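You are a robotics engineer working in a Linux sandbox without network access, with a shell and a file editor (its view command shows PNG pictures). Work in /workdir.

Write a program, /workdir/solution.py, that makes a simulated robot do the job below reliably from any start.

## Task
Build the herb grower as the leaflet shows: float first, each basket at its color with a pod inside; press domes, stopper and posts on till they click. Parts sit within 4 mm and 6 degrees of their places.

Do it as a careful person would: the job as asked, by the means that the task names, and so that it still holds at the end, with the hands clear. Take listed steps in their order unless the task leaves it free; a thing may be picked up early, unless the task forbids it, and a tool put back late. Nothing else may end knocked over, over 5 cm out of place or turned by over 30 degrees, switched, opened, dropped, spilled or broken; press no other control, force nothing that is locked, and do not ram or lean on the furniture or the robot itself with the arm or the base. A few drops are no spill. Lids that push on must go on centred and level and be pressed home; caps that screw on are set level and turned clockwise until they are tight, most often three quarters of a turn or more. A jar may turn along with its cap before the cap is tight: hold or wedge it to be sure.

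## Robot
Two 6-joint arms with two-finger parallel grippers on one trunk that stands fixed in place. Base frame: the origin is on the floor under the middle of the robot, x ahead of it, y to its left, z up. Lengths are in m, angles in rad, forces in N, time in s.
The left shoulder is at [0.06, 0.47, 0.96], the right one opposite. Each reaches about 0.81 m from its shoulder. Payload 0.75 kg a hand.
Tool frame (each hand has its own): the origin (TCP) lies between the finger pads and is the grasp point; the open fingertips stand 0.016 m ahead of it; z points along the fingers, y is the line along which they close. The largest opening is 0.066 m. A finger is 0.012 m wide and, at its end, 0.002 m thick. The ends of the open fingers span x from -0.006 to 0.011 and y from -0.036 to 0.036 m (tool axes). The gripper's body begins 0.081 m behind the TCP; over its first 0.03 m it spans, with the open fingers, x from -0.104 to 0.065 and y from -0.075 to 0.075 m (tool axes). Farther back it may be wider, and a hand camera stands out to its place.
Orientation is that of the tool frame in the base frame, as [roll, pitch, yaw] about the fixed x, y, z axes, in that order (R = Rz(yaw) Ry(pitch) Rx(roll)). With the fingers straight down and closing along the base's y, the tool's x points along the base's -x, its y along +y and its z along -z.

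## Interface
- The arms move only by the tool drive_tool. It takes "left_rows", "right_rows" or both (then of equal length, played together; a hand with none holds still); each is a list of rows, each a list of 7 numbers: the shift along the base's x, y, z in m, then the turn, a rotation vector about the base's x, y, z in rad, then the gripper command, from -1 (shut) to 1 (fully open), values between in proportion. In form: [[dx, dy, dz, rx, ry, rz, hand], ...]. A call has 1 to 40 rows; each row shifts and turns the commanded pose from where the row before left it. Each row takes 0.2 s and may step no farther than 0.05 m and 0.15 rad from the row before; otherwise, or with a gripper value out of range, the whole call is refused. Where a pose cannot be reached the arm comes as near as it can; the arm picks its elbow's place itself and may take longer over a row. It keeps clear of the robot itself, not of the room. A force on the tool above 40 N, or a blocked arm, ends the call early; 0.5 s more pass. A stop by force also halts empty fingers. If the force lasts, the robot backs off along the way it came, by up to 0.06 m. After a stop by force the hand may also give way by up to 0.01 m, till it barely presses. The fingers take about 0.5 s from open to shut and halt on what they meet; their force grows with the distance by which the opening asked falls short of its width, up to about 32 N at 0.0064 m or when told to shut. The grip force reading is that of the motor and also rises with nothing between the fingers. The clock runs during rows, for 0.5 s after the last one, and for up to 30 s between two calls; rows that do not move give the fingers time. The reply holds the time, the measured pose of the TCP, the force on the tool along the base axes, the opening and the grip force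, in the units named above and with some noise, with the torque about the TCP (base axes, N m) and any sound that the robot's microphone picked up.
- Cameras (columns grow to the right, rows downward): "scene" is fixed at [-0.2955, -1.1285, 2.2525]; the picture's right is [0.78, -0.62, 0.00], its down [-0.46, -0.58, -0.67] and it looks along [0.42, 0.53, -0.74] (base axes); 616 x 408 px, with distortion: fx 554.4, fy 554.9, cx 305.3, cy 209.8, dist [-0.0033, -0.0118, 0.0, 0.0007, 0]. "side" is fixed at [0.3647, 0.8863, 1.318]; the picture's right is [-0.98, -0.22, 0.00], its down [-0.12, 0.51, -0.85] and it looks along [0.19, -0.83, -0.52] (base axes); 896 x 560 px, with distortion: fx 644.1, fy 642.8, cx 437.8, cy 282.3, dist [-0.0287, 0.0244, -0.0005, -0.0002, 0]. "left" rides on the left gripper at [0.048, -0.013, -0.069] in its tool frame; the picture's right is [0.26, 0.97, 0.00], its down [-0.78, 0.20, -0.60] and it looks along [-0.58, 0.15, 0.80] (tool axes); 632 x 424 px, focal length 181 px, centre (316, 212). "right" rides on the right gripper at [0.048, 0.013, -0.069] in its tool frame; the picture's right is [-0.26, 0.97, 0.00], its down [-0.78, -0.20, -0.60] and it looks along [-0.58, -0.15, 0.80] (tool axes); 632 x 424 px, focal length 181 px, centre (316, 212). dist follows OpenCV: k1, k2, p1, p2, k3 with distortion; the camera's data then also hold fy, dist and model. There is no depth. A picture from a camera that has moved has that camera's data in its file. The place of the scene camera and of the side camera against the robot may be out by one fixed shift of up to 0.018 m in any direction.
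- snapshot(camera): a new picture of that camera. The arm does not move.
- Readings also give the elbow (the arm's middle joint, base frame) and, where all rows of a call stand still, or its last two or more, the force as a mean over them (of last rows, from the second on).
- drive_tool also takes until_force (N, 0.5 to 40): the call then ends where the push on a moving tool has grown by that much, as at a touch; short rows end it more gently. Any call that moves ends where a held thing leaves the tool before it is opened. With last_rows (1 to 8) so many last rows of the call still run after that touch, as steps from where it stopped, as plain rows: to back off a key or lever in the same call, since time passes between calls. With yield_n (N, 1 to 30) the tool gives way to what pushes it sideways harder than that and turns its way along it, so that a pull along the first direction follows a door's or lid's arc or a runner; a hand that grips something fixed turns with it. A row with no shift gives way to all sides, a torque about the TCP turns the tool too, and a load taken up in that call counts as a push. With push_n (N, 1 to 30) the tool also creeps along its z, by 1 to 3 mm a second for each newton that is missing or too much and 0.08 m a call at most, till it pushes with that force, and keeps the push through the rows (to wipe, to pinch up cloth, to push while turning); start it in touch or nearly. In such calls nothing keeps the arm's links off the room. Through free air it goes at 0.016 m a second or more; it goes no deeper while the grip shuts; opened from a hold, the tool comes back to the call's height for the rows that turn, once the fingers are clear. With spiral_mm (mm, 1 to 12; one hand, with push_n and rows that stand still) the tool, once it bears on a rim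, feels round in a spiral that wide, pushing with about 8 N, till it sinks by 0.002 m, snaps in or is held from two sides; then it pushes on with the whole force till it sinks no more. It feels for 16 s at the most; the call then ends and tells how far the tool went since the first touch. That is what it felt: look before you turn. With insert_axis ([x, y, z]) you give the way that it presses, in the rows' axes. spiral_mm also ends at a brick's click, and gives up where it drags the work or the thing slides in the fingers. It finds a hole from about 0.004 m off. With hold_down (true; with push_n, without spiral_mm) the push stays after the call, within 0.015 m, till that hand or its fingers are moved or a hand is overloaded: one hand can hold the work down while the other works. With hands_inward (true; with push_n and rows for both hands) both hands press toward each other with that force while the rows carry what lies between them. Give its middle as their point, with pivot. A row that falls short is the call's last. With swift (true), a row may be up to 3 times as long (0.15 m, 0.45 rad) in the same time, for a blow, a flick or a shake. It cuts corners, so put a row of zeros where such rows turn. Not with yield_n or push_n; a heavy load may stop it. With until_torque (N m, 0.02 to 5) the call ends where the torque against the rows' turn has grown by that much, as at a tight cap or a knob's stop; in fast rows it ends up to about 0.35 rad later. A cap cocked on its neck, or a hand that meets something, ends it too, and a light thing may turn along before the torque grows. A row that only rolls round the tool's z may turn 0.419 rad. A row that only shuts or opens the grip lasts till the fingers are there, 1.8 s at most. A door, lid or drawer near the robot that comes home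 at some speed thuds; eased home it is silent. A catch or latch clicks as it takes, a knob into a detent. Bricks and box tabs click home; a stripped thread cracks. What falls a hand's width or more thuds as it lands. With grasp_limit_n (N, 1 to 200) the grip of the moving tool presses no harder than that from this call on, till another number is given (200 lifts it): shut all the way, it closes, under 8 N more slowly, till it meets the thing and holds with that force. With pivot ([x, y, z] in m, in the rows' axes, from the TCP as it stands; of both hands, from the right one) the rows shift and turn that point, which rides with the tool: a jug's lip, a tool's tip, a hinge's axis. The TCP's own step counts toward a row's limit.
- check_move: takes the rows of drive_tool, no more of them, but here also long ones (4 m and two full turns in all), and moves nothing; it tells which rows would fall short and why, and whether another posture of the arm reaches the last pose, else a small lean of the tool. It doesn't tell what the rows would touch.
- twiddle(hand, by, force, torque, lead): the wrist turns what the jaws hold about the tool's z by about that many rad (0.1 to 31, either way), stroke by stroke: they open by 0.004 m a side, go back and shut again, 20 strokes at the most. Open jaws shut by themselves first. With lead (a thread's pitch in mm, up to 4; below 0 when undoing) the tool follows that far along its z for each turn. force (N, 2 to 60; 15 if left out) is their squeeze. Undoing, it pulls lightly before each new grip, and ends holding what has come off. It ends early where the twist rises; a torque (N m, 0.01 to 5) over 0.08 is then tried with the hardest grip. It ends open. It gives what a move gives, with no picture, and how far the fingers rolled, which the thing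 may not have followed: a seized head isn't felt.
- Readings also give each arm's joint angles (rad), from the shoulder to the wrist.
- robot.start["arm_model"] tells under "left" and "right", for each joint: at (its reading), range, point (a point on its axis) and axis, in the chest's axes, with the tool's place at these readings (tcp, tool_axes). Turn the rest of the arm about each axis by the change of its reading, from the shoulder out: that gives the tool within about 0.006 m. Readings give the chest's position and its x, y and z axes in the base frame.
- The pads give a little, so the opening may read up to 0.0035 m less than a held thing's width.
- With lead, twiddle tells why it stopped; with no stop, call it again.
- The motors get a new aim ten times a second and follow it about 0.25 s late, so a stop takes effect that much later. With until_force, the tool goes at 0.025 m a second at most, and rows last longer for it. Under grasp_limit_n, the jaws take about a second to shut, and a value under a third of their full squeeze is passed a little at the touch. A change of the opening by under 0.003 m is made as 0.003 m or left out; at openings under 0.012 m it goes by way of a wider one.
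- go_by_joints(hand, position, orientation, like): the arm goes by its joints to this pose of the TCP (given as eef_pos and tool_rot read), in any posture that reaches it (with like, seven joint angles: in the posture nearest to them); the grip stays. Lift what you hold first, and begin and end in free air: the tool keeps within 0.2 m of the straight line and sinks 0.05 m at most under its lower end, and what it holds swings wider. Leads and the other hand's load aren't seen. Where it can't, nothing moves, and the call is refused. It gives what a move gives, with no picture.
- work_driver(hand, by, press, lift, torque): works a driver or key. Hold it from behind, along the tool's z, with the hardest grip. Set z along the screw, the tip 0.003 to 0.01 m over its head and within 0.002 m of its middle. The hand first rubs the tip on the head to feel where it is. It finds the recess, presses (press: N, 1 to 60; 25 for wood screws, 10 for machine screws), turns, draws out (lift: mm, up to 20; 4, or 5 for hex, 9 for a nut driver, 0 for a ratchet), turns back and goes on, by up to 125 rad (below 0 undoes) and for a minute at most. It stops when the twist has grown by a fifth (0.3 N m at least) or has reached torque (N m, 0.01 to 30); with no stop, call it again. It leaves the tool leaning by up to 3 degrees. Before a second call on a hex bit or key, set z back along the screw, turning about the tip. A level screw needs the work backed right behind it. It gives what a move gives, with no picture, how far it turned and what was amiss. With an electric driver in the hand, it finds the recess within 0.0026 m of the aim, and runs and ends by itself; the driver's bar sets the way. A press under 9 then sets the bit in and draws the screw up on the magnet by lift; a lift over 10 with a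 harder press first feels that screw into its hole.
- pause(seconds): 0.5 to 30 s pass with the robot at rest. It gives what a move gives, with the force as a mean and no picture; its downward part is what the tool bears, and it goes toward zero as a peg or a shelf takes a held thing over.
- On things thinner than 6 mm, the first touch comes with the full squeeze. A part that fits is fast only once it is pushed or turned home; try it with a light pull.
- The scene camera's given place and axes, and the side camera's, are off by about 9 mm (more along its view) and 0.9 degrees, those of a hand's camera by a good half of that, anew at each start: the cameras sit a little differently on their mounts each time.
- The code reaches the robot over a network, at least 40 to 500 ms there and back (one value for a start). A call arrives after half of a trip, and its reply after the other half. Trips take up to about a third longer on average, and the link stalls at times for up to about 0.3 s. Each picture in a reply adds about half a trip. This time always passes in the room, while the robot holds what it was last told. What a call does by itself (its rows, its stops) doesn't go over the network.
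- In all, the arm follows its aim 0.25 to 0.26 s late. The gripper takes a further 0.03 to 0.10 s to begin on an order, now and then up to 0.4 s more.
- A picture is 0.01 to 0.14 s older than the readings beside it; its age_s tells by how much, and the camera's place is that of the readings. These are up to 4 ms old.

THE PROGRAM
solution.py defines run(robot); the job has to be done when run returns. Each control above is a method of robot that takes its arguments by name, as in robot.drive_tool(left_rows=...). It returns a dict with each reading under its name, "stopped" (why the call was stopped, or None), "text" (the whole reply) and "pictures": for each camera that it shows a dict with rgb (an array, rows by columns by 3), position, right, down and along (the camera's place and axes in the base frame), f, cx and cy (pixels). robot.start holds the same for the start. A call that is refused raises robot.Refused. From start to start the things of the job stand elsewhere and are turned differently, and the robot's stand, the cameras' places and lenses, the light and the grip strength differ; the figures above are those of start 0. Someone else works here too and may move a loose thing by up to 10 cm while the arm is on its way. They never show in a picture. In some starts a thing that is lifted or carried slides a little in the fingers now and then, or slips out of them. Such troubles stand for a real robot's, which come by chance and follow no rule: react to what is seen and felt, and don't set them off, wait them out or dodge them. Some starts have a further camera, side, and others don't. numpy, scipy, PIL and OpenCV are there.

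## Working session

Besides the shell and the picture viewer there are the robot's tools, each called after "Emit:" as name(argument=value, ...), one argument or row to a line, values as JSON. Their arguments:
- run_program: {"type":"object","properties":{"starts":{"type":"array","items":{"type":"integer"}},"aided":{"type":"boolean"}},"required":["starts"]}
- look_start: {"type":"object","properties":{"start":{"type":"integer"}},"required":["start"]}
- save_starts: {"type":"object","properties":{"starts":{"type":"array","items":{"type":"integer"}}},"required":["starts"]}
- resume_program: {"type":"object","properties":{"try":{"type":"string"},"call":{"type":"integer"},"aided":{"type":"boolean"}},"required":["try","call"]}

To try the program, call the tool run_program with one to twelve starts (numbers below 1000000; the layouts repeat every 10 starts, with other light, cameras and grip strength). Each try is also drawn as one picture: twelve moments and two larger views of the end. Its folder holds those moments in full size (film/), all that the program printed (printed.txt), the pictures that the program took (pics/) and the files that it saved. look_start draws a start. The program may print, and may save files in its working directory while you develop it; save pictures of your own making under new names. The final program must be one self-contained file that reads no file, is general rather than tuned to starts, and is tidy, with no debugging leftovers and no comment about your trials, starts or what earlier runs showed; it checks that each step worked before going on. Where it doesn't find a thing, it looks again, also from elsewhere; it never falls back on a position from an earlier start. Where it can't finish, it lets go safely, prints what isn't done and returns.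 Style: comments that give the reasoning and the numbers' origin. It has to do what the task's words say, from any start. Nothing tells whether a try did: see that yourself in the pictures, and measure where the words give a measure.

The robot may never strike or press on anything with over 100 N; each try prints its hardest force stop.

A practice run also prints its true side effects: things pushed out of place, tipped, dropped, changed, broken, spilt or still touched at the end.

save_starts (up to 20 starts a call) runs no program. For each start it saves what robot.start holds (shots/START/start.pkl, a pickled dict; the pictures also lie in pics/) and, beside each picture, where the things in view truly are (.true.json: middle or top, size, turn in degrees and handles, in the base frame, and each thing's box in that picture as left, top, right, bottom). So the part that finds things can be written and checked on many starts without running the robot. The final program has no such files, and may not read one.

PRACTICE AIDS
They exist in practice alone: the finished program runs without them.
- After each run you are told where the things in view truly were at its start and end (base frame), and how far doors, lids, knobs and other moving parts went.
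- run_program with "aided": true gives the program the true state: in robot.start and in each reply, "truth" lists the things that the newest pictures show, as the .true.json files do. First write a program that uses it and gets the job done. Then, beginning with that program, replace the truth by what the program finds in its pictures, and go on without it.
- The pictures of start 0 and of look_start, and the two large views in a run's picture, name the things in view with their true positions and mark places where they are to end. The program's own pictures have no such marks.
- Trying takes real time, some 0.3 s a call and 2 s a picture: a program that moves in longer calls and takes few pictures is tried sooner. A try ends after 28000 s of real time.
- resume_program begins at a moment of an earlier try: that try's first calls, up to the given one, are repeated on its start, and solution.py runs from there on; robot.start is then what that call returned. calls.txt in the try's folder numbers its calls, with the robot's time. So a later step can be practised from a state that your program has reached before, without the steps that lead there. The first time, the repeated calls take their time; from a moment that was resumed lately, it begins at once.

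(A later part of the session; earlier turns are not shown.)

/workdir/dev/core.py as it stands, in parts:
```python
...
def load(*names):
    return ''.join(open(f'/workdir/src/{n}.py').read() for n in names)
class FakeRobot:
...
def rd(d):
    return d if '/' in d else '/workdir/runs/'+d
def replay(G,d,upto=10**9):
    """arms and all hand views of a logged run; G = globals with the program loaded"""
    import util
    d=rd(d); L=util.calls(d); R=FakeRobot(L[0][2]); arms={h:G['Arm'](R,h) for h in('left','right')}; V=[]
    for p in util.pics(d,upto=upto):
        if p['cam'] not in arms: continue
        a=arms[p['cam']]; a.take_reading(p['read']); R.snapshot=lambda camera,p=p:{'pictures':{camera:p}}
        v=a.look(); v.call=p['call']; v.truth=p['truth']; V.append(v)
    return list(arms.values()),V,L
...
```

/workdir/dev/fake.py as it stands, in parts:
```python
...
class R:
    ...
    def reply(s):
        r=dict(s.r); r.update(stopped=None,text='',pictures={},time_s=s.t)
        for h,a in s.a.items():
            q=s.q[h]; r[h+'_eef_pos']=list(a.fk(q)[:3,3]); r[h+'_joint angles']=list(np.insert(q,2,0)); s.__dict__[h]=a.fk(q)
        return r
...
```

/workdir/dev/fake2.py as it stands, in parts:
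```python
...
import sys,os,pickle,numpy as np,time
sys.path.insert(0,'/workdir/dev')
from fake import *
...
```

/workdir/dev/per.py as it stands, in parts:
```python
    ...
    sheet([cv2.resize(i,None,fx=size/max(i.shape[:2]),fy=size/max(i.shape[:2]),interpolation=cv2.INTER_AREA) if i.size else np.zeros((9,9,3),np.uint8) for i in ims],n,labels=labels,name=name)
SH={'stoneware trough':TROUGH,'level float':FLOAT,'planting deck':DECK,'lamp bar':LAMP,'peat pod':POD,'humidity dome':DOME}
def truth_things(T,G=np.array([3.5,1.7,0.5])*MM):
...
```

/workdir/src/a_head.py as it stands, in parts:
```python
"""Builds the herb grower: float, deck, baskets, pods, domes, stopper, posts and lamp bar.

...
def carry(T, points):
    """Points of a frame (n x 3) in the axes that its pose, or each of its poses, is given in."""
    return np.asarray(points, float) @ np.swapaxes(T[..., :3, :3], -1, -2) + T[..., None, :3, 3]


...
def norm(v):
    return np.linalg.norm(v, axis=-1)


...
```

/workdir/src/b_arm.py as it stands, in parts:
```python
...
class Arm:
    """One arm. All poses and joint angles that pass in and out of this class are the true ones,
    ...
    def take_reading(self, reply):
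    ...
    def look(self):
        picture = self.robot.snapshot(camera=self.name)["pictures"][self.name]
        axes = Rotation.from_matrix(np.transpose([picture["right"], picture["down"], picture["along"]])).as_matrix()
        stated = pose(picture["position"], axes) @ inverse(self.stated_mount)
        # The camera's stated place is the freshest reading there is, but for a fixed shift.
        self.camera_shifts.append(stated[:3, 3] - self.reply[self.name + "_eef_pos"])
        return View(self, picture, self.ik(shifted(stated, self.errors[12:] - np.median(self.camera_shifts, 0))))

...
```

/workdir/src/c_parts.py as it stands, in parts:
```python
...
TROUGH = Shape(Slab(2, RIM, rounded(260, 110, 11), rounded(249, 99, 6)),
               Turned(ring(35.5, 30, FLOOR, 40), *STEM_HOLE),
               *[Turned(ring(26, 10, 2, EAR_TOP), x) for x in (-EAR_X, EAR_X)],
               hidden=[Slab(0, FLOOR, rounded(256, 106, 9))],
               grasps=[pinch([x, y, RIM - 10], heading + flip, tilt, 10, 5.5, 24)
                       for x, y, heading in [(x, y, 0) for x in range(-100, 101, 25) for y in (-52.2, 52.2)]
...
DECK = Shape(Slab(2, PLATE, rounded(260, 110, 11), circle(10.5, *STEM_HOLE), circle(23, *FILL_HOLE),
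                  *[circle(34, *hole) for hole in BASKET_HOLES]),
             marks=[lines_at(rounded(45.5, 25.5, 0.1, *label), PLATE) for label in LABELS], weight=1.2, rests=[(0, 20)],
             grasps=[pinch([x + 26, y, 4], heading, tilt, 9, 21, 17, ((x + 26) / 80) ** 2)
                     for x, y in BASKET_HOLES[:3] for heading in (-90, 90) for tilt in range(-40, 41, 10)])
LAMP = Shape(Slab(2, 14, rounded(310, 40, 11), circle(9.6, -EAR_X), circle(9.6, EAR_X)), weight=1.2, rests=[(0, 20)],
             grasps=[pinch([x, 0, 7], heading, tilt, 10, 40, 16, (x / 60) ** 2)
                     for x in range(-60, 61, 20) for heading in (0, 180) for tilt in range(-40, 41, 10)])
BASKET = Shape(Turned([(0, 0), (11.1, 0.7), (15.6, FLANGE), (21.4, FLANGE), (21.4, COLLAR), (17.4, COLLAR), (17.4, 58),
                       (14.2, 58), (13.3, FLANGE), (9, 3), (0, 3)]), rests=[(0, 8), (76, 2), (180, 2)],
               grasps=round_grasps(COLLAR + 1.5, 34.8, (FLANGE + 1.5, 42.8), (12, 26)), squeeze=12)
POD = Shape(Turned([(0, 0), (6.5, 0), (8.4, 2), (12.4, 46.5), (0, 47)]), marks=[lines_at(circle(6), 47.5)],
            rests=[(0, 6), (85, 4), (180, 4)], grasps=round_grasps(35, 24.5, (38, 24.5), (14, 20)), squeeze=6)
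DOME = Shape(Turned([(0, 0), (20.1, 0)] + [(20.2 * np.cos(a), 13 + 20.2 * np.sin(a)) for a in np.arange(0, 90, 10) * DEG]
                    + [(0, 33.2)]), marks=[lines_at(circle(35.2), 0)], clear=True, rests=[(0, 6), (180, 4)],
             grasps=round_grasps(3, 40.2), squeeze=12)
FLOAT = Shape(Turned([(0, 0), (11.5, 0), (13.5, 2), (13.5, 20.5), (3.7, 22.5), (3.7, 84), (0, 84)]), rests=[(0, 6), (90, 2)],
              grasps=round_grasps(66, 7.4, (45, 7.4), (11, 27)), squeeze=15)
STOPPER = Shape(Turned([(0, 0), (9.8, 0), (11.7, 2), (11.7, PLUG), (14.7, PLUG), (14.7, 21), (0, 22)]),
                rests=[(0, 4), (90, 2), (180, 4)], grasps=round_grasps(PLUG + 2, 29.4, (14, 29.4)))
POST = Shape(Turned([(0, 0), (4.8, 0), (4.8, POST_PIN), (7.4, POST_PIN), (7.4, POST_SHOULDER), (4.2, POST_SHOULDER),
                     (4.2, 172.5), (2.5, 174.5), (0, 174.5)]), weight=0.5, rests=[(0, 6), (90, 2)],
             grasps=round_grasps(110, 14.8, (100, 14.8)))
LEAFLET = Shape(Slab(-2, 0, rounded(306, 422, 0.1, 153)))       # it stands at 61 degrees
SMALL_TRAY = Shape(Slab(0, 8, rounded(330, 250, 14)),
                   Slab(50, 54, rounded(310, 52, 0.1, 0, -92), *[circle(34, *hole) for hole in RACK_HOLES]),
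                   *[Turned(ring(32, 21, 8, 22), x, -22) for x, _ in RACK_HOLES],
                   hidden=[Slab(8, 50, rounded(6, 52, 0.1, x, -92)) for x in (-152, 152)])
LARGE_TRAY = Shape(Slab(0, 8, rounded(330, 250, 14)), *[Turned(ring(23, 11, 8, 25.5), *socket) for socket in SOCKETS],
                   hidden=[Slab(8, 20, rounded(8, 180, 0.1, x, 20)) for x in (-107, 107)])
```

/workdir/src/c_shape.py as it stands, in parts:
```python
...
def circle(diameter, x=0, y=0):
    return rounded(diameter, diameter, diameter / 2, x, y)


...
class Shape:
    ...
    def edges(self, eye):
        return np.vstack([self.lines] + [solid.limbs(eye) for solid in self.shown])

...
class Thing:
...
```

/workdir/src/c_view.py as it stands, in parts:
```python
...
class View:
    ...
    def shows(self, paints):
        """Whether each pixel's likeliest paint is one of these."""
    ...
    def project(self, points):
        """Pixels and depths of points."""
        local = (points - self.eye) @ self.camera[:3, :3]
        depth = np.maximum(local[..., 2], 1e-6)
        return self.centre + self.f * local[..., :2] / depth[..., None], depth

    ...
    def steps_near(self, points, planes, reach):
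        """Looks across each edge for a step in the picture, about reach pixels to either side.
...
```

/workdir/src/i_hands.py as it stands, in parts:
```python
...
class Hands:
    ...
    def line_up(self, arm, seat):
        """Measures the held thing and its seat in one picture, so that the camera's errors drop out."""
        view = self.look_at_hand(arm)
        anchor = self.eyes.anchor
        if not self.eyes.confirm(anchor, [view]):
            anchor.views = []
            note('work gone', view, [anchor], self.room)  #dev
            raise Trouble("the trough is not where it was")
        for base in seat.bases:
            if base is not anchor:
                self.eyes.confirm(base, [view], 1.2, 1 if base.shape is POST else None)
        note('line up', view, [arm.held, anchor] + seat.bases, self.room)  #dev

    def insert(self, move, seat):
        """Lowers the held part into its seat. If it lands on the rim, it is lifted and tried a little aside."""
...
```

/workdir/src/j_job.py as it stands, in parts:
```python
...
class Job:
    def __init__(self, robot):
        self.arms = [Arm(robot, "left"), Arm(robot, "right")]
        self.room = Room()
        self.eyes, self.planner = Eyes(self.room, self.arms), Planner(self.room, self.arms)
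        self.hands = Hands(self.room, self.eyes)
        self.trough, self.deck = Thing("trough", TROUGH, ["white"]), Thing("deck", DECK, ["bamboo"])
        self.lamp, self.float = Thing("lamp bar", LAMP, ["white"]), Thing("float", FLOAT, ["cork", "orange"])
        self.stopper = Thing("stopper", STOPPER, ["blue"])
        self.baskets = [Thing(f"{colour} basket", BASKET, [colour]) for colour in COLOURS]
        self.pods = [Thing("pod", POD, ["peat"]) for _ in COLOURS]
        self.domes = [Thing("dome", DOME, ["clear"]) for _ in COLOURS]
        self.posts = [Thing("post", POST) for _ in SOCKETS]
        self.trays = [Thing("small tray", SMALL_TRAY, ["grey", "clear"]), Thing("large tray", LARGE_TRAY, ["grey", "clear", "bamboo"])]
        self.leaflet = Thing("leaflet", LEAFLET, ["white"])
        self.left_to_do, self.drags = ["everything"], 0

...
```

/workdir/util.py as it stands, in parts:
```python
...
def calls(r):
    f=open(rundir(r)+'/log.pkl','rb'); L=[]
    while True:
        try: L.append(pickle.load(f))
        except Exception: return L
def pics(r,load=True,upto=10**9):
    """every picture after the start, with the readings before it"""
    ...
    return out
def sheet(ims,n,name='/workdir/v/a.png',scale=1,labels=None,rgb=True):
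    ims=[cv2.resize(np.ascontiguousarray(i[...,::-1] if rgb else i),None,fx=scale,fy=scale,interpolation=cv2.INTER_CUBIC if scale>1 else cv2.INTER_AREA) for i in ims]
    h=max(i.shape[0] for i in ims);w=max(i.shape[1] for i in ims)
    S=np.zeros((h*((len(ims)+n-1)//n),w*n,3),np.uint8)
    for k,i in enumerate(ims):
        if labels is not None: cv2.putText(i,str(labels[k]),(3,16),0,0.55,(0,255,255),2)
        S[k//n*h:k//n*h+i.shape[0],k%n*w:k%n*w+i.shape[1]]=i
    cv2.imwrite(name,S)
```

```bash
cd /workdir && cut -c1-170 runs/008_start39/out.txt | grep -vE "^[0-9]+ +\[|locate|confirm|^[0-9]+ (down|place|pick|set down)" | awk '$1>400' | grep -vE "in hand (pod|.*basket)" | sed -n '1,175p'
```

```text
405 above [0. 0.] [ 0.1  0.1 46.9 -4.2 -0.1 -0.8] tilt 29.91
407 lower 35.0 35.35 [ 0.  -0.3 35.3  0.4 -2.  -2.3] [1.9, 3.3, 4.5]
410 lower -1.5 3.1 [ 0.3  0.4  3.   6.  -6.5 -0.6] [-0.2, -0.1, 7.5]
418 above [0. 0.] [ 0.3  0.6 46.7  5.2 -3.8 -2. ] tilt 30.4
419 lower 35.0 34.54 [-1.5 -0.1 34.6  1.   1.3  0.5] [-2.9, -7.4, 2.8]
422 lower -1.5 2.73 [ 0.3  0.4  2.6 10.3 -5.3 -1.1] [2.7, 5.2, 6.6]
427 seated? purple basket True [-0.1  0.7  2.2] 0.22
427 ===== red basket
451 shut red basket 33.9 34.8 9.6 [ 0.9 -0.8 -0.1 -1.7 -3.2 -8.3]
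493 shut red basket 40.9 34.8 10.1 [-0.3 -0.5  4.5  5.5  2.1 -1. ]
496 TROUBLE the fingers did not close well on the red basket
532 TROUBLE the fingers met something on their way to the red basket
570 shut red basket 33.9 34.8 10.0 [ 2.1 -1.7  2.3 -3.4 -5.3 -2.7]
584 above [0. 0.] [ 0.4 -0.2 47.6 -2.9 -4.   2. ] tilt 20.88
586 lower 35.0 34.1 [-0.5 -0.5 34.1  0.9 -1.   1. ] [1.7, -0.6, 3.5]
588 lower -1.5 0.64 [ 0.3 -0.1  0.6 -0.8 -3.7 -3.9] [1.6, -0.7, 6.7]
594 seated? red basket True [-0.6  0.9  0.6] 1.43
594 ===== green basket
622 shut green basket 34.3 34.8 10.1 [-1.5 -0.1 -1.  -0.3  3.8 -1.8]
639 above [0. 0.] [ 0.3 -1.  46.4 -2.5 -0.6  4.2] tilt 12.46
640 lower 35.0 33.58 [ 0.2 -1.5 33.6 -6.7  3.6 -4.4] [-4.3, -8.6, 3.0]
643 lower -1.5 2.05 [ 0.6 -0.   2.   0.3 -3.6 -1.3] [2.4, 3.0, 6.1]
648 seated? green basket True [-0.2 -0.7  1.8] 0.14
648 ===== yellow basket
661 improvise yellow basket [ 53.   4.  -4.  11.  -3.  48. -23.  66.] 5.0
678 shut yellow basket 40.6 0 9.5 [ -0.2  -4.   -2.5 -10.9  -4.6   4.2]
729 shut yellow basket 34.3 34.8 9.7 [ 0.3 -0.8  1.3  0.5 -3.9 -2. ]
765 shut yellow basket 33.9 34.8 9.9 [-0.4  0.4  0.6  3.   3.5 -2.4]
781 above [0. 0.] [-0.2 -0.1 46.8 -2.2  0.3 -0.6] tilt 1.33
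782 lower 35.0 34.22 [-0.  -0.4 34.2  1.1  4.1 -0.8] [1.5, -0.2, 3.5]
785 lower -1.5 1.11 [ 0.1 -0.1  1.1  2.6 -1.3  1.5] [-1.7, 1.4, 7.5]
790 seated? yellow basket True [-0.9 -1.5  1. ] 2.5
790 ===== pod in the green basket
824 shut pod 23.8 24.5 6.8 [-0.3 -0.3 -0.1 -4.8  6.   5.1]
837 above [0. 0.] [-0.3  0.4 36.7  0.7  0.2  0.5] tilt 9.56
839 lower 25.0 26.26 [-0.8  1.2 26.3 -2.6  2.5  2.6] [3.3, 4.8, 5.6]
841 lower -1.5 -3.34 [-1.1 -0.3 -3.3 -1.9  3.4  1. ] [-4.0, -6.2, 1.5]
846 seated? pod True [-0.3  0.5  0.6] 0.99
846 ===== pod in the purple basket
870 shut pod 23.8 24.5 7.8 [ 0.3  0.  -0.6  1.3 -1.9  0.5]
912 shut pod 23.4 24.5 4.4 [ 0.8  0.1 -0.9 -5.1 -2.  -0.2]
935 above [0. 0.] [-0.2 -0.3 37.7 -0.7 -4.9 -0.6] tilt 15.53
937 lower 25.0 24.02 [-0.2  0.4 24.   1.5 -1.1 -1.9] [0.8, -0.3, 4.9]
939 lower -1.5 -1.27 [ 0.4  0.5 -1.3 -0.6  0.7  1. ] [-1.3, 1.5, 5.2]
944 seated? pod True [ 0.4 -1.3  1.6] 0.76
944 ===== pod in the yellow basket
976 shut pod 23.8 24.5 7.7 [-0.  -0.   0.4  0.1 -4.5 -4.5]
1020 shut pod 23.1 24.5 7.0 [ 0.1 -0.2  0.8  1.  -1.6 -6.3]
1036 above [0. 0.] [ 1.  -0.3 38.1 -2.5 -1.4 -0.5] tilt 12.37
1037 lower 25.0 25.34 [ 0.7 -0.8 25.3 -1.4  0.4 -0.3] [1.1, -0.8, 3.9]
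1040 lower -1.5 -0.47 [ 0.9 -1.4 -0.5 -6.1 -4.8  2.4] [3.4, -3.0, 7.5]
1045 seated? pod True [ 0.4 -1.3 -1. ] 0.84
1045 ===== pod in the red basket
1075 shut pod 24.1 24.5 4.7 [ 0.6  1.   2.2  5.3 -3.4  0.2]
1109 TROUBLE the fingers met something on their way to the pod
1145 shut pod 23.8 24.5 8.4 [ 1.3  0.6 -0.6 -0.1  1.2 -1.3]
1160 above [0. 0.] [-0.7  0.1 36.9  0.7  0.5  1.6] tilt 20.22
1162 lower 25.0 25.36 [-0.7  0.1 25.4  2.8  2.8  2.4] [1.3, -0.3, 4.1]
1164 lower -1.5 -2.09 [-0.4  0.5 -2.1 -2.5  0.3  1.1] [1.3, 0.4, 4.0]
1169 seated? pod True [-0.2 -1.4 -1.2] 0.72
1169 ===== dome on the green basket
1198 shut dome 40.9 40.2 9.9 [ 0.3  1.  -0.4  0.1 -0.2  0. ]
1200 in hand dome 0 0.7 0.8 first 0.7 0.8 [ 0.7 -0.3  1.5] [ 0.5 -3.5 -0. ] w 40.9
1211 in hand dome 0 0.74 0.37 first 0.74 0.37 [0.1 0.1 0. ] [ 0.8 -0.1  0. ] w 40.9
1234 shut dome 40.3 40.2 9.6 [-1.2  1.5  2.  -2.2  3.8 -3.3]
1236 in hand dome 0 0.65 0.52 first 0.65 0.52 [-0.4 -0.2  3.7] [0.1 0.3 0.1] w 40.3
1243 in hand dome 0 0.73 0.17 first 0.73 0.17 [-0.   0.3  0.1] [-1.3  5.1  0.1] w 40.3
1246 in hand dome 2 0.78 0.45 first 0.67 0.42 [ 0.4 -0.1 -0.7] [ 0.7 -4.8  0.1] w 40.3
1251 above [0. 0.] [ 0.  -0.3 15.   6.4 -2.5 -1.6] tilt 10.68
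1253 lower 4.0 3.98 [-0.8 -0.8  4.  -3.1  1.2 -0.3] [-0.3, -0.5, 4.9]
1254 lower -1.5 3.5 [ 0.4  0.5  3.5  2.9 -2.4  0.3] [6.0, 10.5, 10.3]
1256 press 5 -2.22 [-0.3 -0.4 -2.2 -2.3  0.8  1.9] [-6.0, -10.5, 10.2] 40.3
1257    ! 576 heard: snap
1257 press 10 -6.06 [-0.3 -0.4 -6.  -3.3  8.1 -6.2] [-8.1, -12.7, 11.7] 40.3
1259 press 15 -6.08 [-0.9 -1.4 -6.1  1.2 10.3 -2.5] [15.6, 24.4, 9.7] 40.3
1261 press 20 -6.32 [-1.2 -1.9 -6.3 -1.8 16.8 -4.8] [7.2, 9.0, 10.8] 40.3
1263 press 26 -7.27 [ -1.4  -2.2  -7.2  -3.3  26.8 -14.7] [2.4, 2.3, 18.5] 40.3
1266 press 32 -7.45 [ -1.5  -2.5  -7.4   0.8  22.1 -13.6] [6.9, 8.3, 27.6] 40.3
1268 eased -4.25 False
1273 seated? dome True [-1.7 -0.9  2.3] 1.98
1273 ===== dome on the purple basket
1286 TROUBLE the dome is not where it was
1294   weak dome 0.13 0.21 [ 579.7 -242.3  765. ]
1294   weak dome 0.13 0.19 [ 473.7 -227.6  757.9]
1294   weak dome 0.05 0.0 [ 530.3 -219.1  762.7]
1294   weak dome 0.0 0.0 [ 581.7 -262.   726.1]
1294   weak dome 0.0 0.0 [ 476.7 -229.   726.1]
1335 shut dome 40.6 40.2 10.0 [ 0.5  0.  -0.6 -0.1  0.3  3.3]
1338 in hand dome 0 0.69 0.8 first 0.69 0.8 [-0.  -0.2  3.1] [-0.4  1.8  0.3] w 40.6
1348 in hand dome 0 0.79 0.46 first 0.79 0.46 [ 0.3  0.1 -0.5] [0.1 0.1 0.4] w 40.6
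1374 shut dome 40.3 40.2 9.7 [ 0.1 -0.9  1.6 -6.8 -2.1 10.9]
1376 in hand dome 0 0.57 0.36 first 0.57 0.36 [ 0.6 -0.6  0.9] [-0.1  3.2  0.2] w 40.3
1382 in hand dome 0 0.6 0.04 first 0.6 0.04 [ 0.5  0.  -0.5] [-1.4  1.4  0.6] w 40.3
1384 in hand dome 0 0.6 0.16 first 0.6 0.16 [ 1.1 -1.2 -2.1] [-0.2  1.3  0.1] w 40.3
1390 above [0. 0.] [ 1.1  0.2 15.9  0.5 -3.4  4.3] tilt 24.58
1392 lower 4.0 11.42 [  4.2   1.   11.4  -0.4 -16.1  -2. ] [0.4, -2.2, 13.4]
1393 lower -1.5 6.68 [  4.5   0.3   6.6  -7.9 -18.4  -0.4] [-3.1, 5.6, 10.6]
1396 press 5 -3.74 [-3.4 -1.4 -3.7 -8.2 21.7  2. ] [3.0, -1.0, 10.3] 39.5
1399 press 10 -4.1 [ -8.6  -3.8  -4.  -34.1  42.4  20.1] [6.3, -7.9, 10.3] 33.6
1404 press 15 -3.73 [ -9.3  -5.4  -3.6 -31.   51.   15.7] [-5.5, 7.2, 25.3] 29.7
1409    ! 645 stopped in row 22 (left hand): the force on the tool passed its limit at 44 N (the readings are from after the stop); the commanded pose is now the measured
1409 press 20 -3.41 [ -9.1  -5.9  -3.3 -38.3  55.   12.9] [2.9, -4.8, 0.7] 29.7
1413    ! 646 stopped in row 20 (left hand): the force on the tool passed its limit at 47 N (the readings are from after the stop); the commanded pose is now the measured
1413 press 26 -3.5 [ -9.5  -6.   -3.4 -45.7  65.1  16.8] [3.6, -5.3, -0.2] 29.0
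1418    ! 647 stopped in row 19 (left hand): the force on the tool passed its limit at 47 N (the readings are from after the stop); the commanded pose is now the measured
1418 press 32 -3.46 [-10.   -6.6  -3.3 -52.5  73.   25.2] [-0.9, 0.8, -0.2] 29.0
1419 eased -3.51 False
1424 seated? dome False [-11.3  -7.6  -0.3] 0.0
1424 ===== dome on the yellow basket
1450 shut dome 40.6 40.2 9.6 [ 1.1  1.7  2.2  3.6 -3.3  7.8]
1452 in hand dome 0 0.63 0.84 first 0.63 0.84 [-0.2 -0.5  1.8] [-0.2  1.2 -0.2] w 40.6
1463 in hand dome 0 0.75 0.61 first 0.75 0.61 [-0.4  0.2  0.1] [-0.2  1.6  0.2] w 40.6
1490 shut dome 40.3 40.2 9.5 [ 1.5  0.9 -0.7 -4.5 -3.2  0.6]
1492 in hand dome 4 0.54 0.49 first 0.42 0.51 [-2.1  0.2  1.5] [ 0.  -3.5  0. ] w 40.3
1497 in hand dome 0 0.61 0.33 first 0.61 0.33 [-0.3 -0.4 -1.1] [-0.1  4.7  0.2] w 40.3
1500 in hand dome 0 0.7 0.1 first 0.7 0.1 [ 0.5 -0.2 -0.4] [-0.9  1.7  0.4] w 40.3
1504 above [0. 0.] [ 0.2 -0.2 15.6  1.5  0.  -0.5] tilt 23.24
1505 lower 4.0 5.62 [-0.6  0.4  5.6 -1.5 -4.2 -5. ] [-0.4, 0.1, 5.8]
1506 lower -1.5 5.02 [  0.8  -0.8   5.   -5.8 -11.2  -8.2] [-7.4, 5.5, 10.8]
1509 press 5 3.95 [ 1.1 -0.7  3.9 -5.2 -4.9  5. ] [-6.0, 5.9, 13.0] 40.3
1511 press 10 -7.21 [-3.3  1.7 -7.1 -4.6 19.5 12.2] [5.3, -3.6, 12.9] 40.3
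1513 press 15 -7.18 [-5.2  2.1 -7.1  1.2 30.3 12.4] [1.3, -1.3, 2.0] 40.3
1516 press 20 -7.42 [-5.4  2.2 -7.3 -5.1 39.6 25.4] [-0.4, 1.9, 13.1] 40.3
1520 press 26 -7.55 [-5.7  2.3 -7.4 -7.  41.1 28.3] [6.6, -4.2, 18.7] 40.3
1525 press 32 -7.52 [-5.8  2.5 -7.4 -8.2 43.9 25.6] [7.8, -5.8, 24.5] 40.3
1526 eased -7.2 False
1532 seated? dome True [-4.6  1.2  3.3] 1.49
1532 ===== dome on the red basket
1557 shut dome 40.3 40.2 9.8 [ 1.8  0.9  4.5 -1.2 -3.5  4.9]
1560 in hand dome 0 0.66 0.86 first 0.66 0.86 [-1.6 -0.8  0.6] [-0.7  3.9 -0.7] w 40.3
1575 in hand dome 0 0.77 0.56 first 0.77 0.56 [-1.2  0.3  2.3] [-1.  -1.7  0.1] w 40.3
1604 shut dome 39.9 40.2 9.7 [-1.5  2.7 -6.   5.   6.8 -1.4]
1606 in hand dome 0 0.52 0.42 first 0.52 0.42 [-0.2 -0.6 -0.2] [-0.6  0.   0.1] w 39.9
1612 in hand dome 0 0.54 0.33 first 0.54 0.33 [ 0.6 -0.2  0.7] [ 1.6 -3.1 -0.5] w 39.9
1614 in hand dome 0 0.56 0.06 first 0.56 0.06 [ 0.6 -0.2 -0.4] [-2.   9.5  1.1] w 39.9
1619 above [0. 0.] [ 0.2  0.8 16.   1.1  2.1  1.1] tilt 16.65
1621 lower 4.0 11.61 [  1.4   0.1  11.6  -8.6 -10.9  -1. ] [-0.3, 0.3, 11.2]
1623 lower -1.5 9.41 [  1.7  -0.2   9.3 -14.7 -13.6   0.2] [0.2, 2.0, 13.8]
1626 press 5 0.48 [  1.9   0.9   0.5  10.6 -10.   -3.7] [-11.3, 7.0, 11.5] 38.8
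1628 press 10 0.24 [  1.8   1.1   0.3  12.4 -12.5  -4.3] [-1.6, -0.1, 19.2] 38.8
1630 press 15 0.21 [  1.9   1.    0.3  22.1 -17.5  -5.7] [5.3, -4.6, 29.0] 38.8
1633 press 20 0.2 [  1.5   0.9   0.3  29.5 -25.1 -10. ] [3.7, -4.4, 33.0] 38.8
1636    ! 750 stopped in row 15 (left hand): the force on the tool passed its limit at 45 N (the readings are from after the stop); the commanded pose is now the measured
1636 press 26 0.23 [  0.9   0.9   0.4  36.2 -29.5 -13.2] [6.6, -4.2, 1.9] 38.8
1640    ! 751 stopped in row 16 (left hand): the force on the tool passed its limit at 43 N (the readings are from after the stop); the commanded pose is now the measured
1640 press 32 0.02 [  0.6   0.9   0.2  50.5 -28.5 -20.7] [6.2, -3.1, 2.1] 38.5
1642 eased 0.12 False
1645    ! 754 heard: thud
1647 seated? dome False [ 1.7  0.5 -2.1] 0.0
1647 ===== stopper
1674 shut stopper 28.3 29.4 32.8 [ 0.1  0.7  0.3  3.9 -1.3 -2.6]
1676 in hand stopper 0 0.79 0.85 first 0.79 0.85 [1.4 0.1 0.3] [  0.6 -15.    0.1] w 28.3
1686 in hand stopper 0 0.78 0.87 first 0.78 0.87 [ 0.  -0.1 -0.2] [ 0.2 -4.  -0.1] w 28.3
1714 TROUBLE the fingers met something on their way to the stopper
1757 shut stopper 28.3 29.4 33.0 [-0.1 -0.9  0.8 -2.2 -2.8  0.4]
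1759 in hand stopper 3 0.87 0.87 first 0.72 0.82 [-1.7  1.8  1.6] [-0.8  9.2 -0.2] w 28.3
1764 in hand stopper 0 0.75 0.81 first 0.75 0.81 [-0.5  0.1  2.3] [ 0.5 -4.7  0.2] w 28.3
1767 in hand stopper 0 0.77 0.82 first 0.77 0.82 [0.  0.  0.5] [ 0.2 -0.5  0.1] w 28.3
1769 above [0. 0.] [ 0.3 -0.5 12.6 -2.9  5.6 -1. ] tilt 16.07
1770 lower 0.5 2.38 [-0.3  0.5  2.4 -0.1 -5.7  2.2] [6.0, -4.2, 6.9]
1772 lower -1.5 1.54 [  1.8  -1.8   1.5  -5.7 -11.8  -6.7] [-4.6, 2.2, 2.4]
1773 press 5 -3.63 [ -0.5  -2.   -3.6 -14.8   6.2   9.5] [3.5, -1.8, 6.9] 28.3
1776 press 10 -3.5 [ -1.8  -0.5  -3.5 -20.9  11.9   6.3] [22.4, -13.2, 4.3] 28.3
1778    ! 809 heard: snap
1778 press 15 -5.51 [ -2.2  -1.2  -5.4 -22.6  21.4  11.1] [-6.8, 7.5, 18.4] 28.3
1782 press 20 -5.42 [ -2.3  -0.8  -5.3 -41.   33.8  23.7] [0.7, 2.8, 11.5] 28.3
1786 press 26 -5.22 [ -2.6  -0.1  -5.1 -48.1  35.7  26.6] [5.6, -0.1, 20.7] 28.3
1792    ! 812 stopped in row 24 (left hand): the force on the tool passed its limit at 40 N (the readings are from after the stop); the commanded pose is now the measured
1792 press 32 -6.78 [ -2.5  -0.3  -6.6 -55.3  50.6  35.5] [5.2, -3.9, 1.2] 28.3
1793 eased -6.76 False
1798 seated? stopper True [-1.1 -1.9 -3.2] 1.92
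1798 ===== post
1820 shut post 13.6 14.8 33.1 [-0.8  0.2 -1.   1.3  2.3  2.3]
1822 in hand post 0 0.8 0.3 first 0.8 0.3 [-1.3  0.4  0.7] [-0.1  0.8 -0. ] w 13.6
1836 in hand post 0 0.77 0.3 first 0.77 0.3 [1.5 0.5 1.2] [ 0.6 -0.7  0.1] w 13.6
```

```bash
cd /workdir
cat > dev/nv.py <<'EOF'
# note viewer / replay: N=Run('008_start39'); N.view(k) = View of picture k; N.show([note numbers])
import sys,os,pickle,time
sys.path.insert(0,'/workdir/dev'); sys.path.insert(0,'/workdir')
import util; from util import sheet
from core import load,FakeRobot
exec(load('a_head','b_arm','c_shape','c_parts','c_view','d_calib','e_fit','e_find','f_room','g_plan','h_eyes','i_hands'))
np.set_printoptions(precision=1,suppress=True,linewidth=200)
def say(*a): print(*[round(float(x),2) if isinstance(x,(float,np.floating)) else x for x in a])
def note(*a): pass
SHP={'trough':TROUGH,'deck':DECK,'lamp bar':LAMP,'float':FLOAT,'stopper':STOPPER,'pod':POD,'dome':DOME,'post':POST,'small tray':SMALL_TRAY,'large tray':LARGE_TRAY,'leaflet':LEAFLET}
PT={'trough':['white'],'deck':['bamboo'],'lamp bar':['white'],'float':['cork','orange'],'stopper':['blue'],'pod':['peat'],'dome':['clear'],'post':[],'small tray':['grey','clear'],'large tray':['grey','clear','bamboo'],'leaflet':['white']}
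TN={'stoneware trough':'trough','level float':'float','planting deck':'deck','peat pod':'pod','humidity dome':'dome'}
def mk(n,T): return Thing(n,SHP.get(n,BASKET),PT.get(n,[n.split()[0]]),T)
def draw(v,things,others=(),k=3,box=None):
    im=cv2.resize(v.rgb,None,fx=k,fy=k,interpolation=cv2.INTER_CUBIC); im=(255*(im/255.)**.8).astype(np.uint8)
    cs,_=cv2.findContours(cv2.resize(v.clear,None,fx=k,fy=k,interpolation=0),cv2.RETR_LIST,1); cv2.drawContours(im,cs,-1,(255,0,255),1)
    for t in things:
        p,n=v.edges(t,[*things,*others])
        if len(p)==0: continue
        uv=v.project(p)[0]; off,sure,sc=v.steps_near(p,n,1)
        for a,o,s in zip(uv,off,sure): cv2.circle(im,tuple(np.int32((a+.5)*k*8-4)),10,(0,255,0) if abs(o)<1 and s>.5 else (255,255,0) if s>.5 else (0,200,255),-1,cv2.LINE_AA,3)
    if box is not None:
        t=things[0] if box is True or isinstance(box,(int,float)) else box; m=8 if box is True or not isinstance(box,(int,float)) else box
        uv=v.project(carry(t.pose,t.shape.skin))[0]; lo=np.clip(uv.min(0)-m,0,[600,400]).astype(int)*k; hi=np.clip(uv.max(0)+m,20,[632,424]).astype(int)*k; im=im[lo[1]:hi[1],lo[0]:hi[0]]
    return im
def tiles(ims,n,size=320,labels=None,name='/workdir/v/a.png'):
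    sheet([cv2.resize(i,None,fx=size/max(i.shape[:2]),fy=size/max(i.shape[:2]),interpolation=cv2.INTER_AREA) if i.size else np.zeros((9,9,3),np.uint8) for i in ims],n,labels=labels,name=name)
class Run:
    def __init__(s,d):
        s.d=d if '/' in d else '/workdir/runs/'+d; s.L=util.calls(s.d); s.P=util.pics(s.d,load=False); s.R=FakeRobot(s.L[0][2]); s.arms={h:Arm(s.R,h) for h in('left','right')}; s.N=[]; s.V={}
        if os.path.exists(s.d+'/notes.pkl'):
            f=open(s.d+'/notes.pkl','rb')
            while True:
                try: s.N.append(pickle.load(f))
                except Exception: break
        for h,a in s.arms.items(): a.camera_shifts=[]
        for n in s.N:
            c=[k for k in range(max(0,n['pic']-25),min(n['pic']+1,len(s.P)))]
            n['k']=min(c,key=lambda k:np.abs(np.delete(s.P[k]['read'][s.P[k]['cam']+'_joint angles'],2)-n['read']).max()-1e-4*k); a=s.arms[s.P[n['k']]['cam']]; a.errors=n['errors']; a.white=n['white']
    def view(s,k):
        if k not in s.V:
            p=dict(s.P[k]); p['rgb']=cv2.imread(p['file'])[...,::-1].copy(); a=s.arms[p['cam']]; a.take_reading(p['read']); s.R.snapshot=lambda camera:{'pictures':{camera:p}}
            s.V[k]=v=a.look(); v.k=k; v.t=p['read']['time_s']
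        return s.V[k]
    def find(s,tag='',name='',t0=0,t1=1e9): return [n for n in s.N if tag in n['tag'] and t0<=n['t']<=t1 and (not name or any(name in x for x,_ in n['things'][:1]))]
    def scene(s,n):
        v=s.view(n['k']); T=[mk(*x) for x in n['things']]; O=[mk(*x) for x in n['room'] if not any(x[0]==y[0] and norm(x[1][:3,3]-y[1][:3,3])<.004 for y in n['things'])]; return v,T,O
    def pic(s,n,box=None):
        v,T,O=s.scene(n); return draw(v,T,O,box=box)
    def truth(s,k,name):
        return [t for t in s.P[k]['truth'] or [] if name.split()[0] in t['name']]
def show(items,n=4,size=380,box=None):
    tiles([r.pic(x,box) for r,x in items],n,size,[f"{r.d[-2:]} t{x['t']:.0f} k{x['k']} {x['tag']}" for r,x in items])
EOF
for s in 30 31 33 34 35 36 37 38; do echo "== $s"; grep -E "trough|deck|TROUBLE|heard|stopped" runs/008_start$s/out.txt | grep -v "weak" | cut -c1-130 | head -${N:-22} | tail -17; done 2>&1 | head -150
```

```text
== 30
179 locate trough 0.73 0.62 lean 0.92 [509.8 117.7 773.3] [2.7 1.1 2.5]
253 confirm trough 0.62 0.66 [ 1.   1.2 -0.6] [-0.   0.  -0.3]
256 confirm trough 0.61 0.61 [-2.2  2.1  3.1] [ 0.  -0.  -1.1]
268 confirm trough 0.72 0.71 [-0.4  1.7  1.7] [ 0.  -0.  -0.7]
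268 ===== deck
278 locate deck 0.97 0.68 lean 0.21 [574.5 438.7 765.6] [-0.2  0.4  0.1]
278 pick deck left 1.06
284 confirm deck 0.96 0.57 [-0.2  0.1  0. ] [-0. -0.  0.]
289 shut deck 16.9 21.0 32.1 [-0.5 -0.3 -0.1 -0.4  3.8  2.6]
291 in hand deck 0 0.85 0.3 first 0.85 0.3 [-0.3 -0.  -0. ] [-0.4 -0.1  0.2] w 16.9
291 place deck left True 0.8
300 in hand deck 0 0.83 0.51 first 0.83 0.51 [0. 0. 0.] [ 0.  -0.1 -0. ] w 16.9
300 confirm trough 0.6 0.36 [-0.7 -1.4 -2.6] [-0.   0.   0.1]
303 in hand deck 0 0.85 0.51 first 0.85 0.51 [0. 0. 0.] [ 0.   0.2 -0. ] w 16.9
303 confirm trough 0.57 0.13 [ 0.5  1.3 -0. ] [0.  0.  0.8]
303 TROUBLE the trough is not where it was
441 locate trough 0.5 0.39 lean 0.81 [508.8 118.7 775. ] [ 1.3 -2.7  0.2]
== 31
172 locate trough 0.83 0.66 lean 1.39 [428.   94.7 775.4] [0.7 2.8 0.3]
208 confirm trough 0.86 0.56 [ 1.1 -0.1 -2.3] [ 0.  -0.   0.1]
210 confirm trough 0.86 0.4 [-0.5  0.8  0.9] [-0.  -0.   0.2]
217 confirm trough 0.86 0.52 [-0.3  0.   0.1] [-0. -0.  0.]
226 confirm trough 0.85 0.5 [-0.1 -0.1  0. ] [-0.  0.  0.]
237 confirm trough 0.86 0.43 [ 0.3  0.1 -0.1] [-0. -0. -0.]
245 confirm trough 0.88 0.47 [-0.3 -0.3  0.1] [-0. -0.  0.]
257 confirm trough 0.85 0.45 [-0.1 -0.1 -0. ] [-0.   0.   0.1]
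257 ===== deck
271 locate deck 0.98 0.7 lean 0.39 [572.2 436.5 769. ] [0.1 0.2 0.1]
271 pick deck left 1.06
275 confirm deck 0.95 0.43 [-0.1 -0.1 -0.9] [ 0.  -0.  -0.1]
280 shut deck 17.0 21.0 33.3 [ 1.6 -0.5  0.2  2.2 -6.3 -2.8]
282 in hand deck 0 0.8 0.21 first 0.8 0.21 [0.6 0.  0.3] [-0.2  0.2 -0. ] w 17.0
282 place deck left True 0.8
292 in hand deck 0 0.81 0.36 first 0.81 0.36 [-0.  -0.1  0. ] [-0.  -0.1  0. ] w 17.0
292 confirm trough 0.82 0.33 [-1.4 -2.1 -1.1] [-0.  -0.   0.3]
== 33
93 locate deck 0.94 0.47 lean 0.24 [524.1 534.2 762.6] 
== 34
246 confirm trough 0.86 0.51 [ 0.2  0.  -0.4] [ 0.  -0.  -0.1]
260 confirm trough 0.85 0.47 [0.2 0.1 0.3] [ 0.  0. -0.]
273 confirm trough 0.85 0.52 [-0.3 -0.   0. ] [0. 0. 0.]
285 confirm trough 0.84 0.52 [ 0.1  0.2 -0.2] [ 0.  0. -0.]
296 confirm trough 0.8 0.58 [-0.6 -1.5 -1.3] [-0.   0.  -0.5]
309 confirm trough 0.75 0.58 [-0.5 -0.6  0.3] [0.  0.  0.1]
325 confirm trough 0.73 0.52 [-1.7 -0.3  0.2] [0.  0.  0.4]
325 ===== deck
334 locate deck 0.94 0.42 lean 0.26 [581.5 535.6 770.2] [ 0.5 -0.   1.5]
334 pick deck left 1.28
340 confirm deck 0.96 0.6 [ 0.3  0.3 -1.8] [-0.  -0.   0.2]
347 shut deck 16.8 21.0 33.0 [-0.8 -0.  -1.3 -0.5  0.4  1.3]
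350 in hand deck 0 0.83 0.57 first 0.83 0.57 [ 0.5  0.3 -1. ] [-0.2 -0.1  0. ] w 16.8
350 place deck left True 0.96
366 in hand deck 0 0.83 0.52 first 0.83 0.52 [ 0.2 -0.   1.7] [0.4 2.9 0.1] w 16.8
366 confirm trough 0.84 0.19 [2.6 3.1 0.7] [ 0.  -0.   0.2]
369 in hand deck 0 0.83 0.48 first 0.83 0.48 [ 0.1  0.  -0. ] [0.  0.2 0. ] w 16.8
== 35
172 locate trough 0.82 0.77 lean 0.98 [540.7 219.3 768.4] [1.7 0.8 1. ]
261 confirm trough 0.84 0.6 [-0.3  0.1 -0.5] [-0.  -0.  -0.1]
264 confirm trough 0.81 0.57 [0.2 0.6 0.7] [0.  0.  0.2]
276 confirm trough 0.83 0.55 [ 0.2 -0.1  0.4] [ 0.  0. -0.]
288 confirm trough 0.83 0.55 [-0.1 -0.2 -0. ] [0. 0. 0.]
299 confirm trough 0.76 0.53 [-1.  -0.3 -0.7] [0. 0. 0.]
311 confirm trough 0.79 0.58 [0.2 0.2 1. ] [ 0.  -0.   0.1]
320 confirm trough 0.82 0.53 [0.4 0.  0.2] [0.  0.  0.1]
329 confirm trough 0.76 0.52 [-0.6 -0.1 -0.2] [ 0.  -0.   0.1]
341 confirm trough 0.8 0.55 [0.5 0.5 1.2] [ 0. -0.  0.]
355 confirm trough 0.84 0.61 [ 0.5 -0.1 -1.3] [ 0.   0.  -0.2]
355 ===== deck
364 locate deck 0.97 0.49 lean 0.48 [573.6 536.9 760.3] [-0.3  0.1 -0.3]
364 pick deck left 1.06
370 confirm deck 0.93 0.45 [ 0.  -0.1  0.1] [-0.   0.   0.1]
375 shut deck 16.8 21.0 33.2 [-0.4 -1.7 -1.8 -0.8  1.2 -4.4]
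377 in hand deck 0 0.71 0.19 first 0.71 0.19 [ 2.4  0.2 -1.4] [ 0.1  2.9 -0. ] w 16.8
== 36
139 locate trough 0.81 0.45 lean 1.22 [544.7 211.3 775.1] [1.5 0.6 1.6]
190 confirm trough 0.83 0.79 [-1.   0.3 -1.6] [-0.  0. -0.]
192 confirm trough 0.85 0.71 [-1.3 -1.3 -1.2] [-0.  0.  0.]
207 confirm trough 0.74 0.64 [-0.2  0.1  0.6] [-0.  0. -0.]
207 ===== deck
219 locate deck 0.96 0.51 lean 0.32 [510.5 592.3 766.7] [0.6 0.6 1.3]
219 pick deck left 1.06
225 confirm deck 0.98 0.49 [ 0.3 -0.  -2.1] [-0.  0.  0.]
234 shut deck 17.1 21.0 28.8 [-1.1 -0.8  0.4 -2.3  4.4 -0.8]
236 in hand deck 0 0.94 0.41 first 0.94 0.41 [-0.2 -0.5  0.2] [ 0.4  0.2 -0.1] w 17.1
236 place deck left True 0.8
248 in hand deck 0 0.94 0.41 first 0.94 0.41 [ 0.  0. -0.] [-0.  0.  0.] w 17.1
248 confirm trough 0.74 0.0 [0.3 0.3 0.8] [-0.  0.  0.]
248 TROUBLE the trough is not where it was
379 TROUBLE the trough is nowhere to be seen
515 TROUBLE the trough is nowhere to be seen
658 TROUBLE the trough is nowhere to be seen
== 37
243 confirm trough 0.71 0.65 [ 0.8 -1.2 -1.2] [0.  0.  0.1]
256 confirm trough 0.7 0.67 [ 0.3 -0.6 -0.8] [-0.   0.   0.1]
266 confirm trough 0.68 0.71 [ 0.5 -0.7 -0.5] [-0.   0.  -0.1]
279 confirm trough 0.73 0.65 [-0.3 -0.2 -0.4] [0. 0. 0.]
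288 confirm trough 0.72 0.73 [0.2 0.7 0.9] [0. 0. 0.]
298 confirm trough 0.73 0.54 [-0.1 -0.4 -0.7] [-0.   0.  -0.1]
305 confirm trough 0.71 0.65 [0.  0.2 0.7] [-0.  0.  0.]
315 confirm trough 0.76 0.58 [ 0.2 -0.  -0. ] [ 0.  0. -0.]
325 confirm trough 0.72 0.67 [-0.1  0.8  0.7] [0. 0. 0.]
334 TROUBLE the float does not go in
336 confirm trough 0.7 0.75 [-0.2  2.4  3.5] [-0.  -0.  -0.1]
339 confirm trough 0.7 0.62 [-0.5 -0.1 -0.8] [-0.   0.  -0.1]
354 confirm trough 0.7 0.7 [-0.8 -1.7 -2.4] [0.  0.  0.1]
369 confirm trough 0.69 0.63 [ 1.  -1.3 -1.2] [0. 0. 0.]
383 confirm trough 0.71 0.65 [0.1 1.5 1.7] [-0.   0.   0.1]
394 confirm trough 0.69 0.53 [-0.8 -1.2 -1.6] [ 0.   0.  -0.1]
411 confirm trough 0.68 0.56 [ 0.7 -0.   0.1] [-0.   0.   0.1]
== 38
95 locate trough 0.8 0.58 lean 0.53 [551.1 199.9 772.8] 
95 locate deck 0.93 0.57 lean 0.1 [521.3 587.7 763.8] 
137 locate trough 0.8 0.58 lean 0.63 [550.9 200.3 772.9] [-0.2  0.4  0.1]
181 confirm trough 0.0 0.0 [0. 0. 0.] [0. 0. 0.]
181 TROUBLE the trough is not where it was
190 locate trough 0.84 0.63 lean 0.92 [551.4 199.1 772.7] [ 0.5 -1.2 -0.2]
199 confirm trough 0.0 0.0 [0. 0. 0.] [0. 0. 0.]
199 TROUBLE the trough is not where it was
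208 locate trough 0.81 0.64 lean 1.11 [551.5 198.9 772.6] [ 0.1 -0.3 -0.1]
217 confirm trough 0.0 0.0 [0. 0. 0.] [0. 0. 0.]
217 TROUBLE the trough is not where it was
227 locate trough 0.84 0.62 lean 1.21 [551.7 199.1 773. ] [0.2 0.2 0.5]
235 confirm trough 0.0 0.0 [0. 0. 0.] [0. 0. 0.]
235 TROUBLE the trough is not where it was
```

```bash
cd /workdir/dev && cat > /tmp/q.py <<'EOF'
import sys; sys.path.insert(0,'/workdir/dev')
from nv import *
I=[]
for s,t in((30,303),(36,248),(38,181),(34,0),(35,0),(31,0)):
    r=Run(f'008_start{s}'); n=r.find('work gone')
    if n:
        n=n[0]; v,T,O=r.scene(n); im=draw(v,T+[o for o in O if o.name in('deck','float')],O,k=2); I.append(im)
        if s in(30,36): I.append(np.where(v.shows(['white'])[...,None],[255,0,0],v.rgb).astype(np.uint8)); print(v.arm.white)
tiles(I,3,600)
EOF
python /tmp/q.py
```

```text
[ 0.  -0.1  5.6]
[ 0.  -0.   5.4]
```

View /workdir/v/a.png

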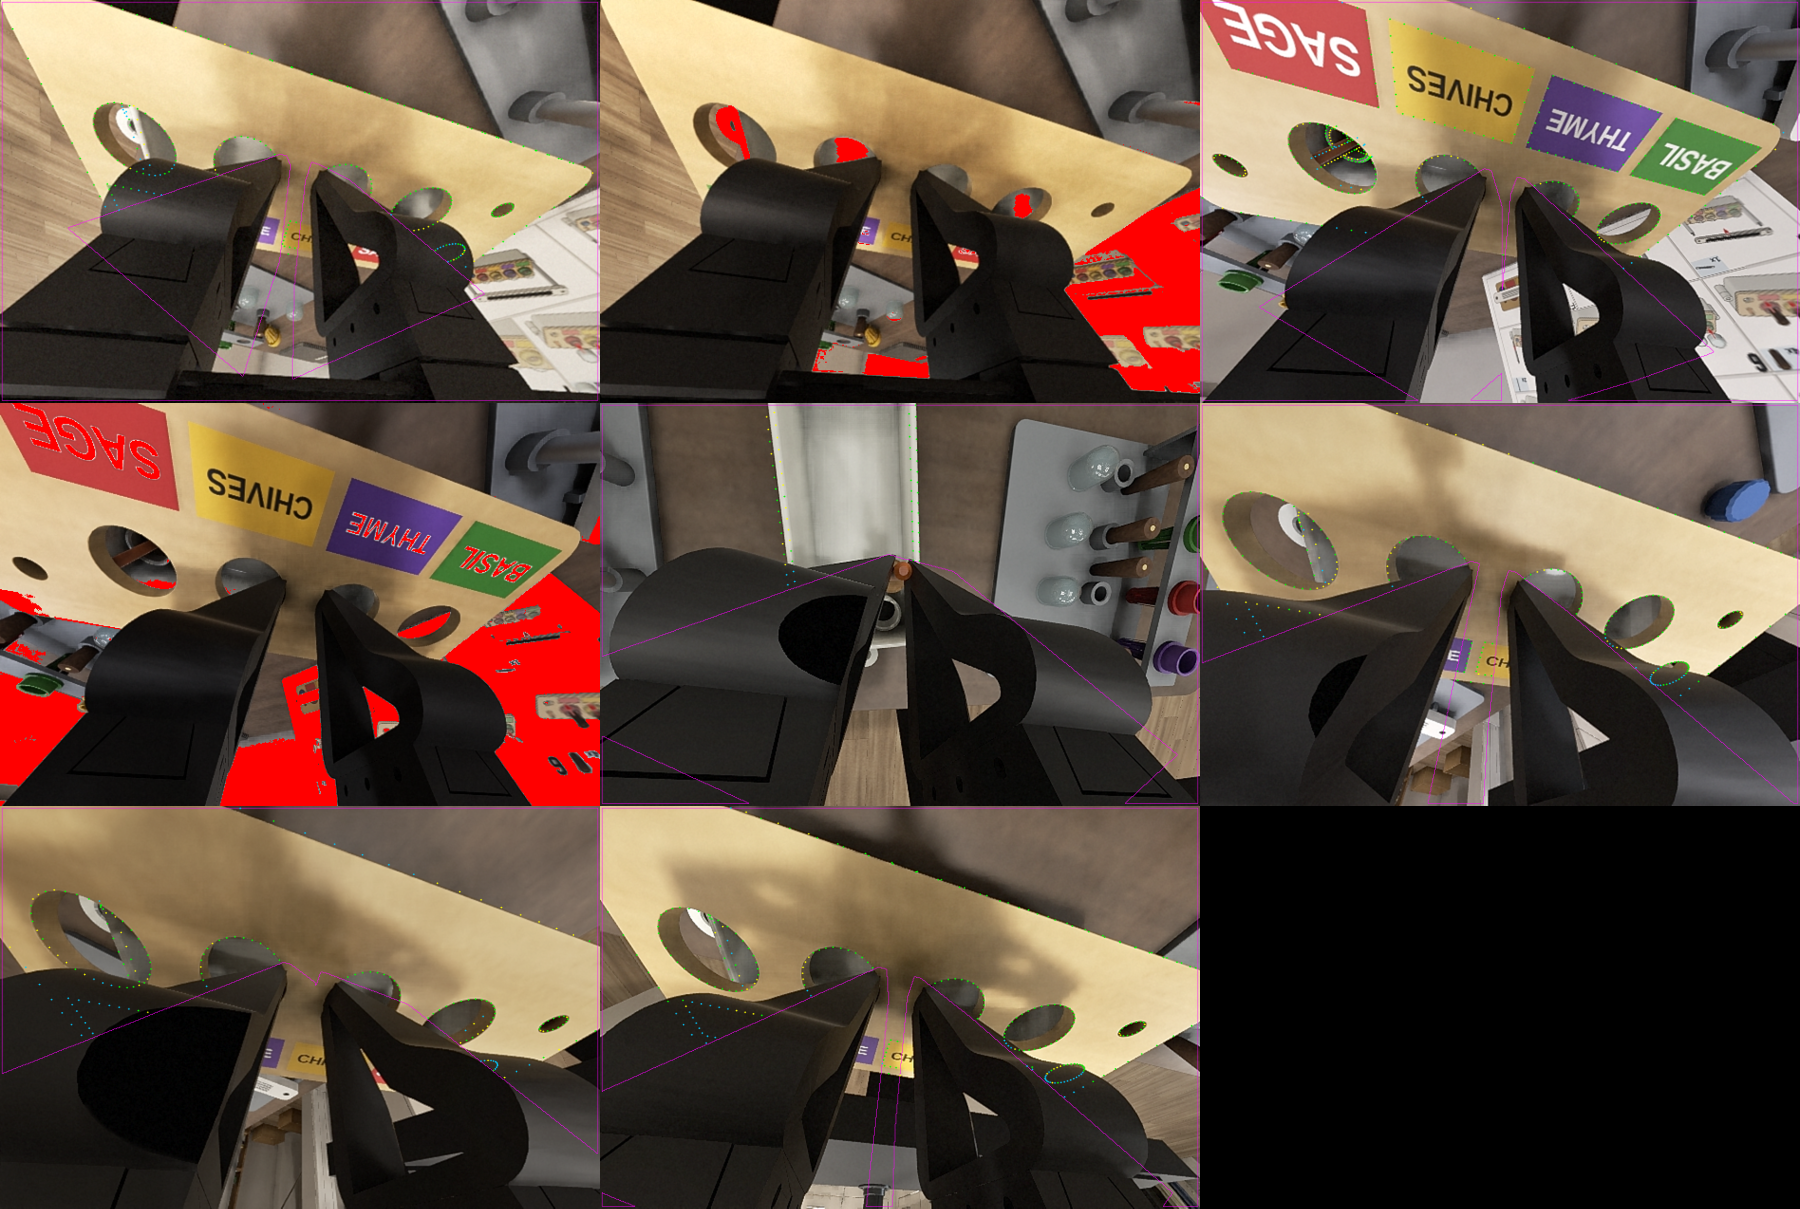

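```bash
cd /workdir/dev && cat > /tmp/q.py <<'EOF'
import sys; sys.path.insert(0,'/workdir/dev')
from nv import *
r=Run('008_start39'); I=[];L=[]
print(r.P[40]['truth'][0])
for tag,name,t0,t1 in(('line up','float',250,255),('line up','dome',1240,1247),('seated','dome',1270,1275),('line up','dome',1383,1385),('line up','dome',1613,1615),('line up','stopper',1760,1768),('seated','stopper',1790,1800),('work gone','',1830,1840)):
    for n in r.find(tag,name,t0,t1):
        v,T,O=r.scene(n); I.append(draw(v,T,O,k=4)[60*4:290*4,190*4:440*4]); L.append(f"{n['t']:.0f} {n['tag']}")
tiles(I,4,450,L)
EOF
python /tmp/q.py
```

```text
{'name': 'stoneware trough', 'centre': [0.469, 0.108, 0.773], 'size': [0.308, 0.11, 0.066], 'yaw': 43.0, 'tilt': 0, 'foot_top_z': [0.74, 0.806]}
```

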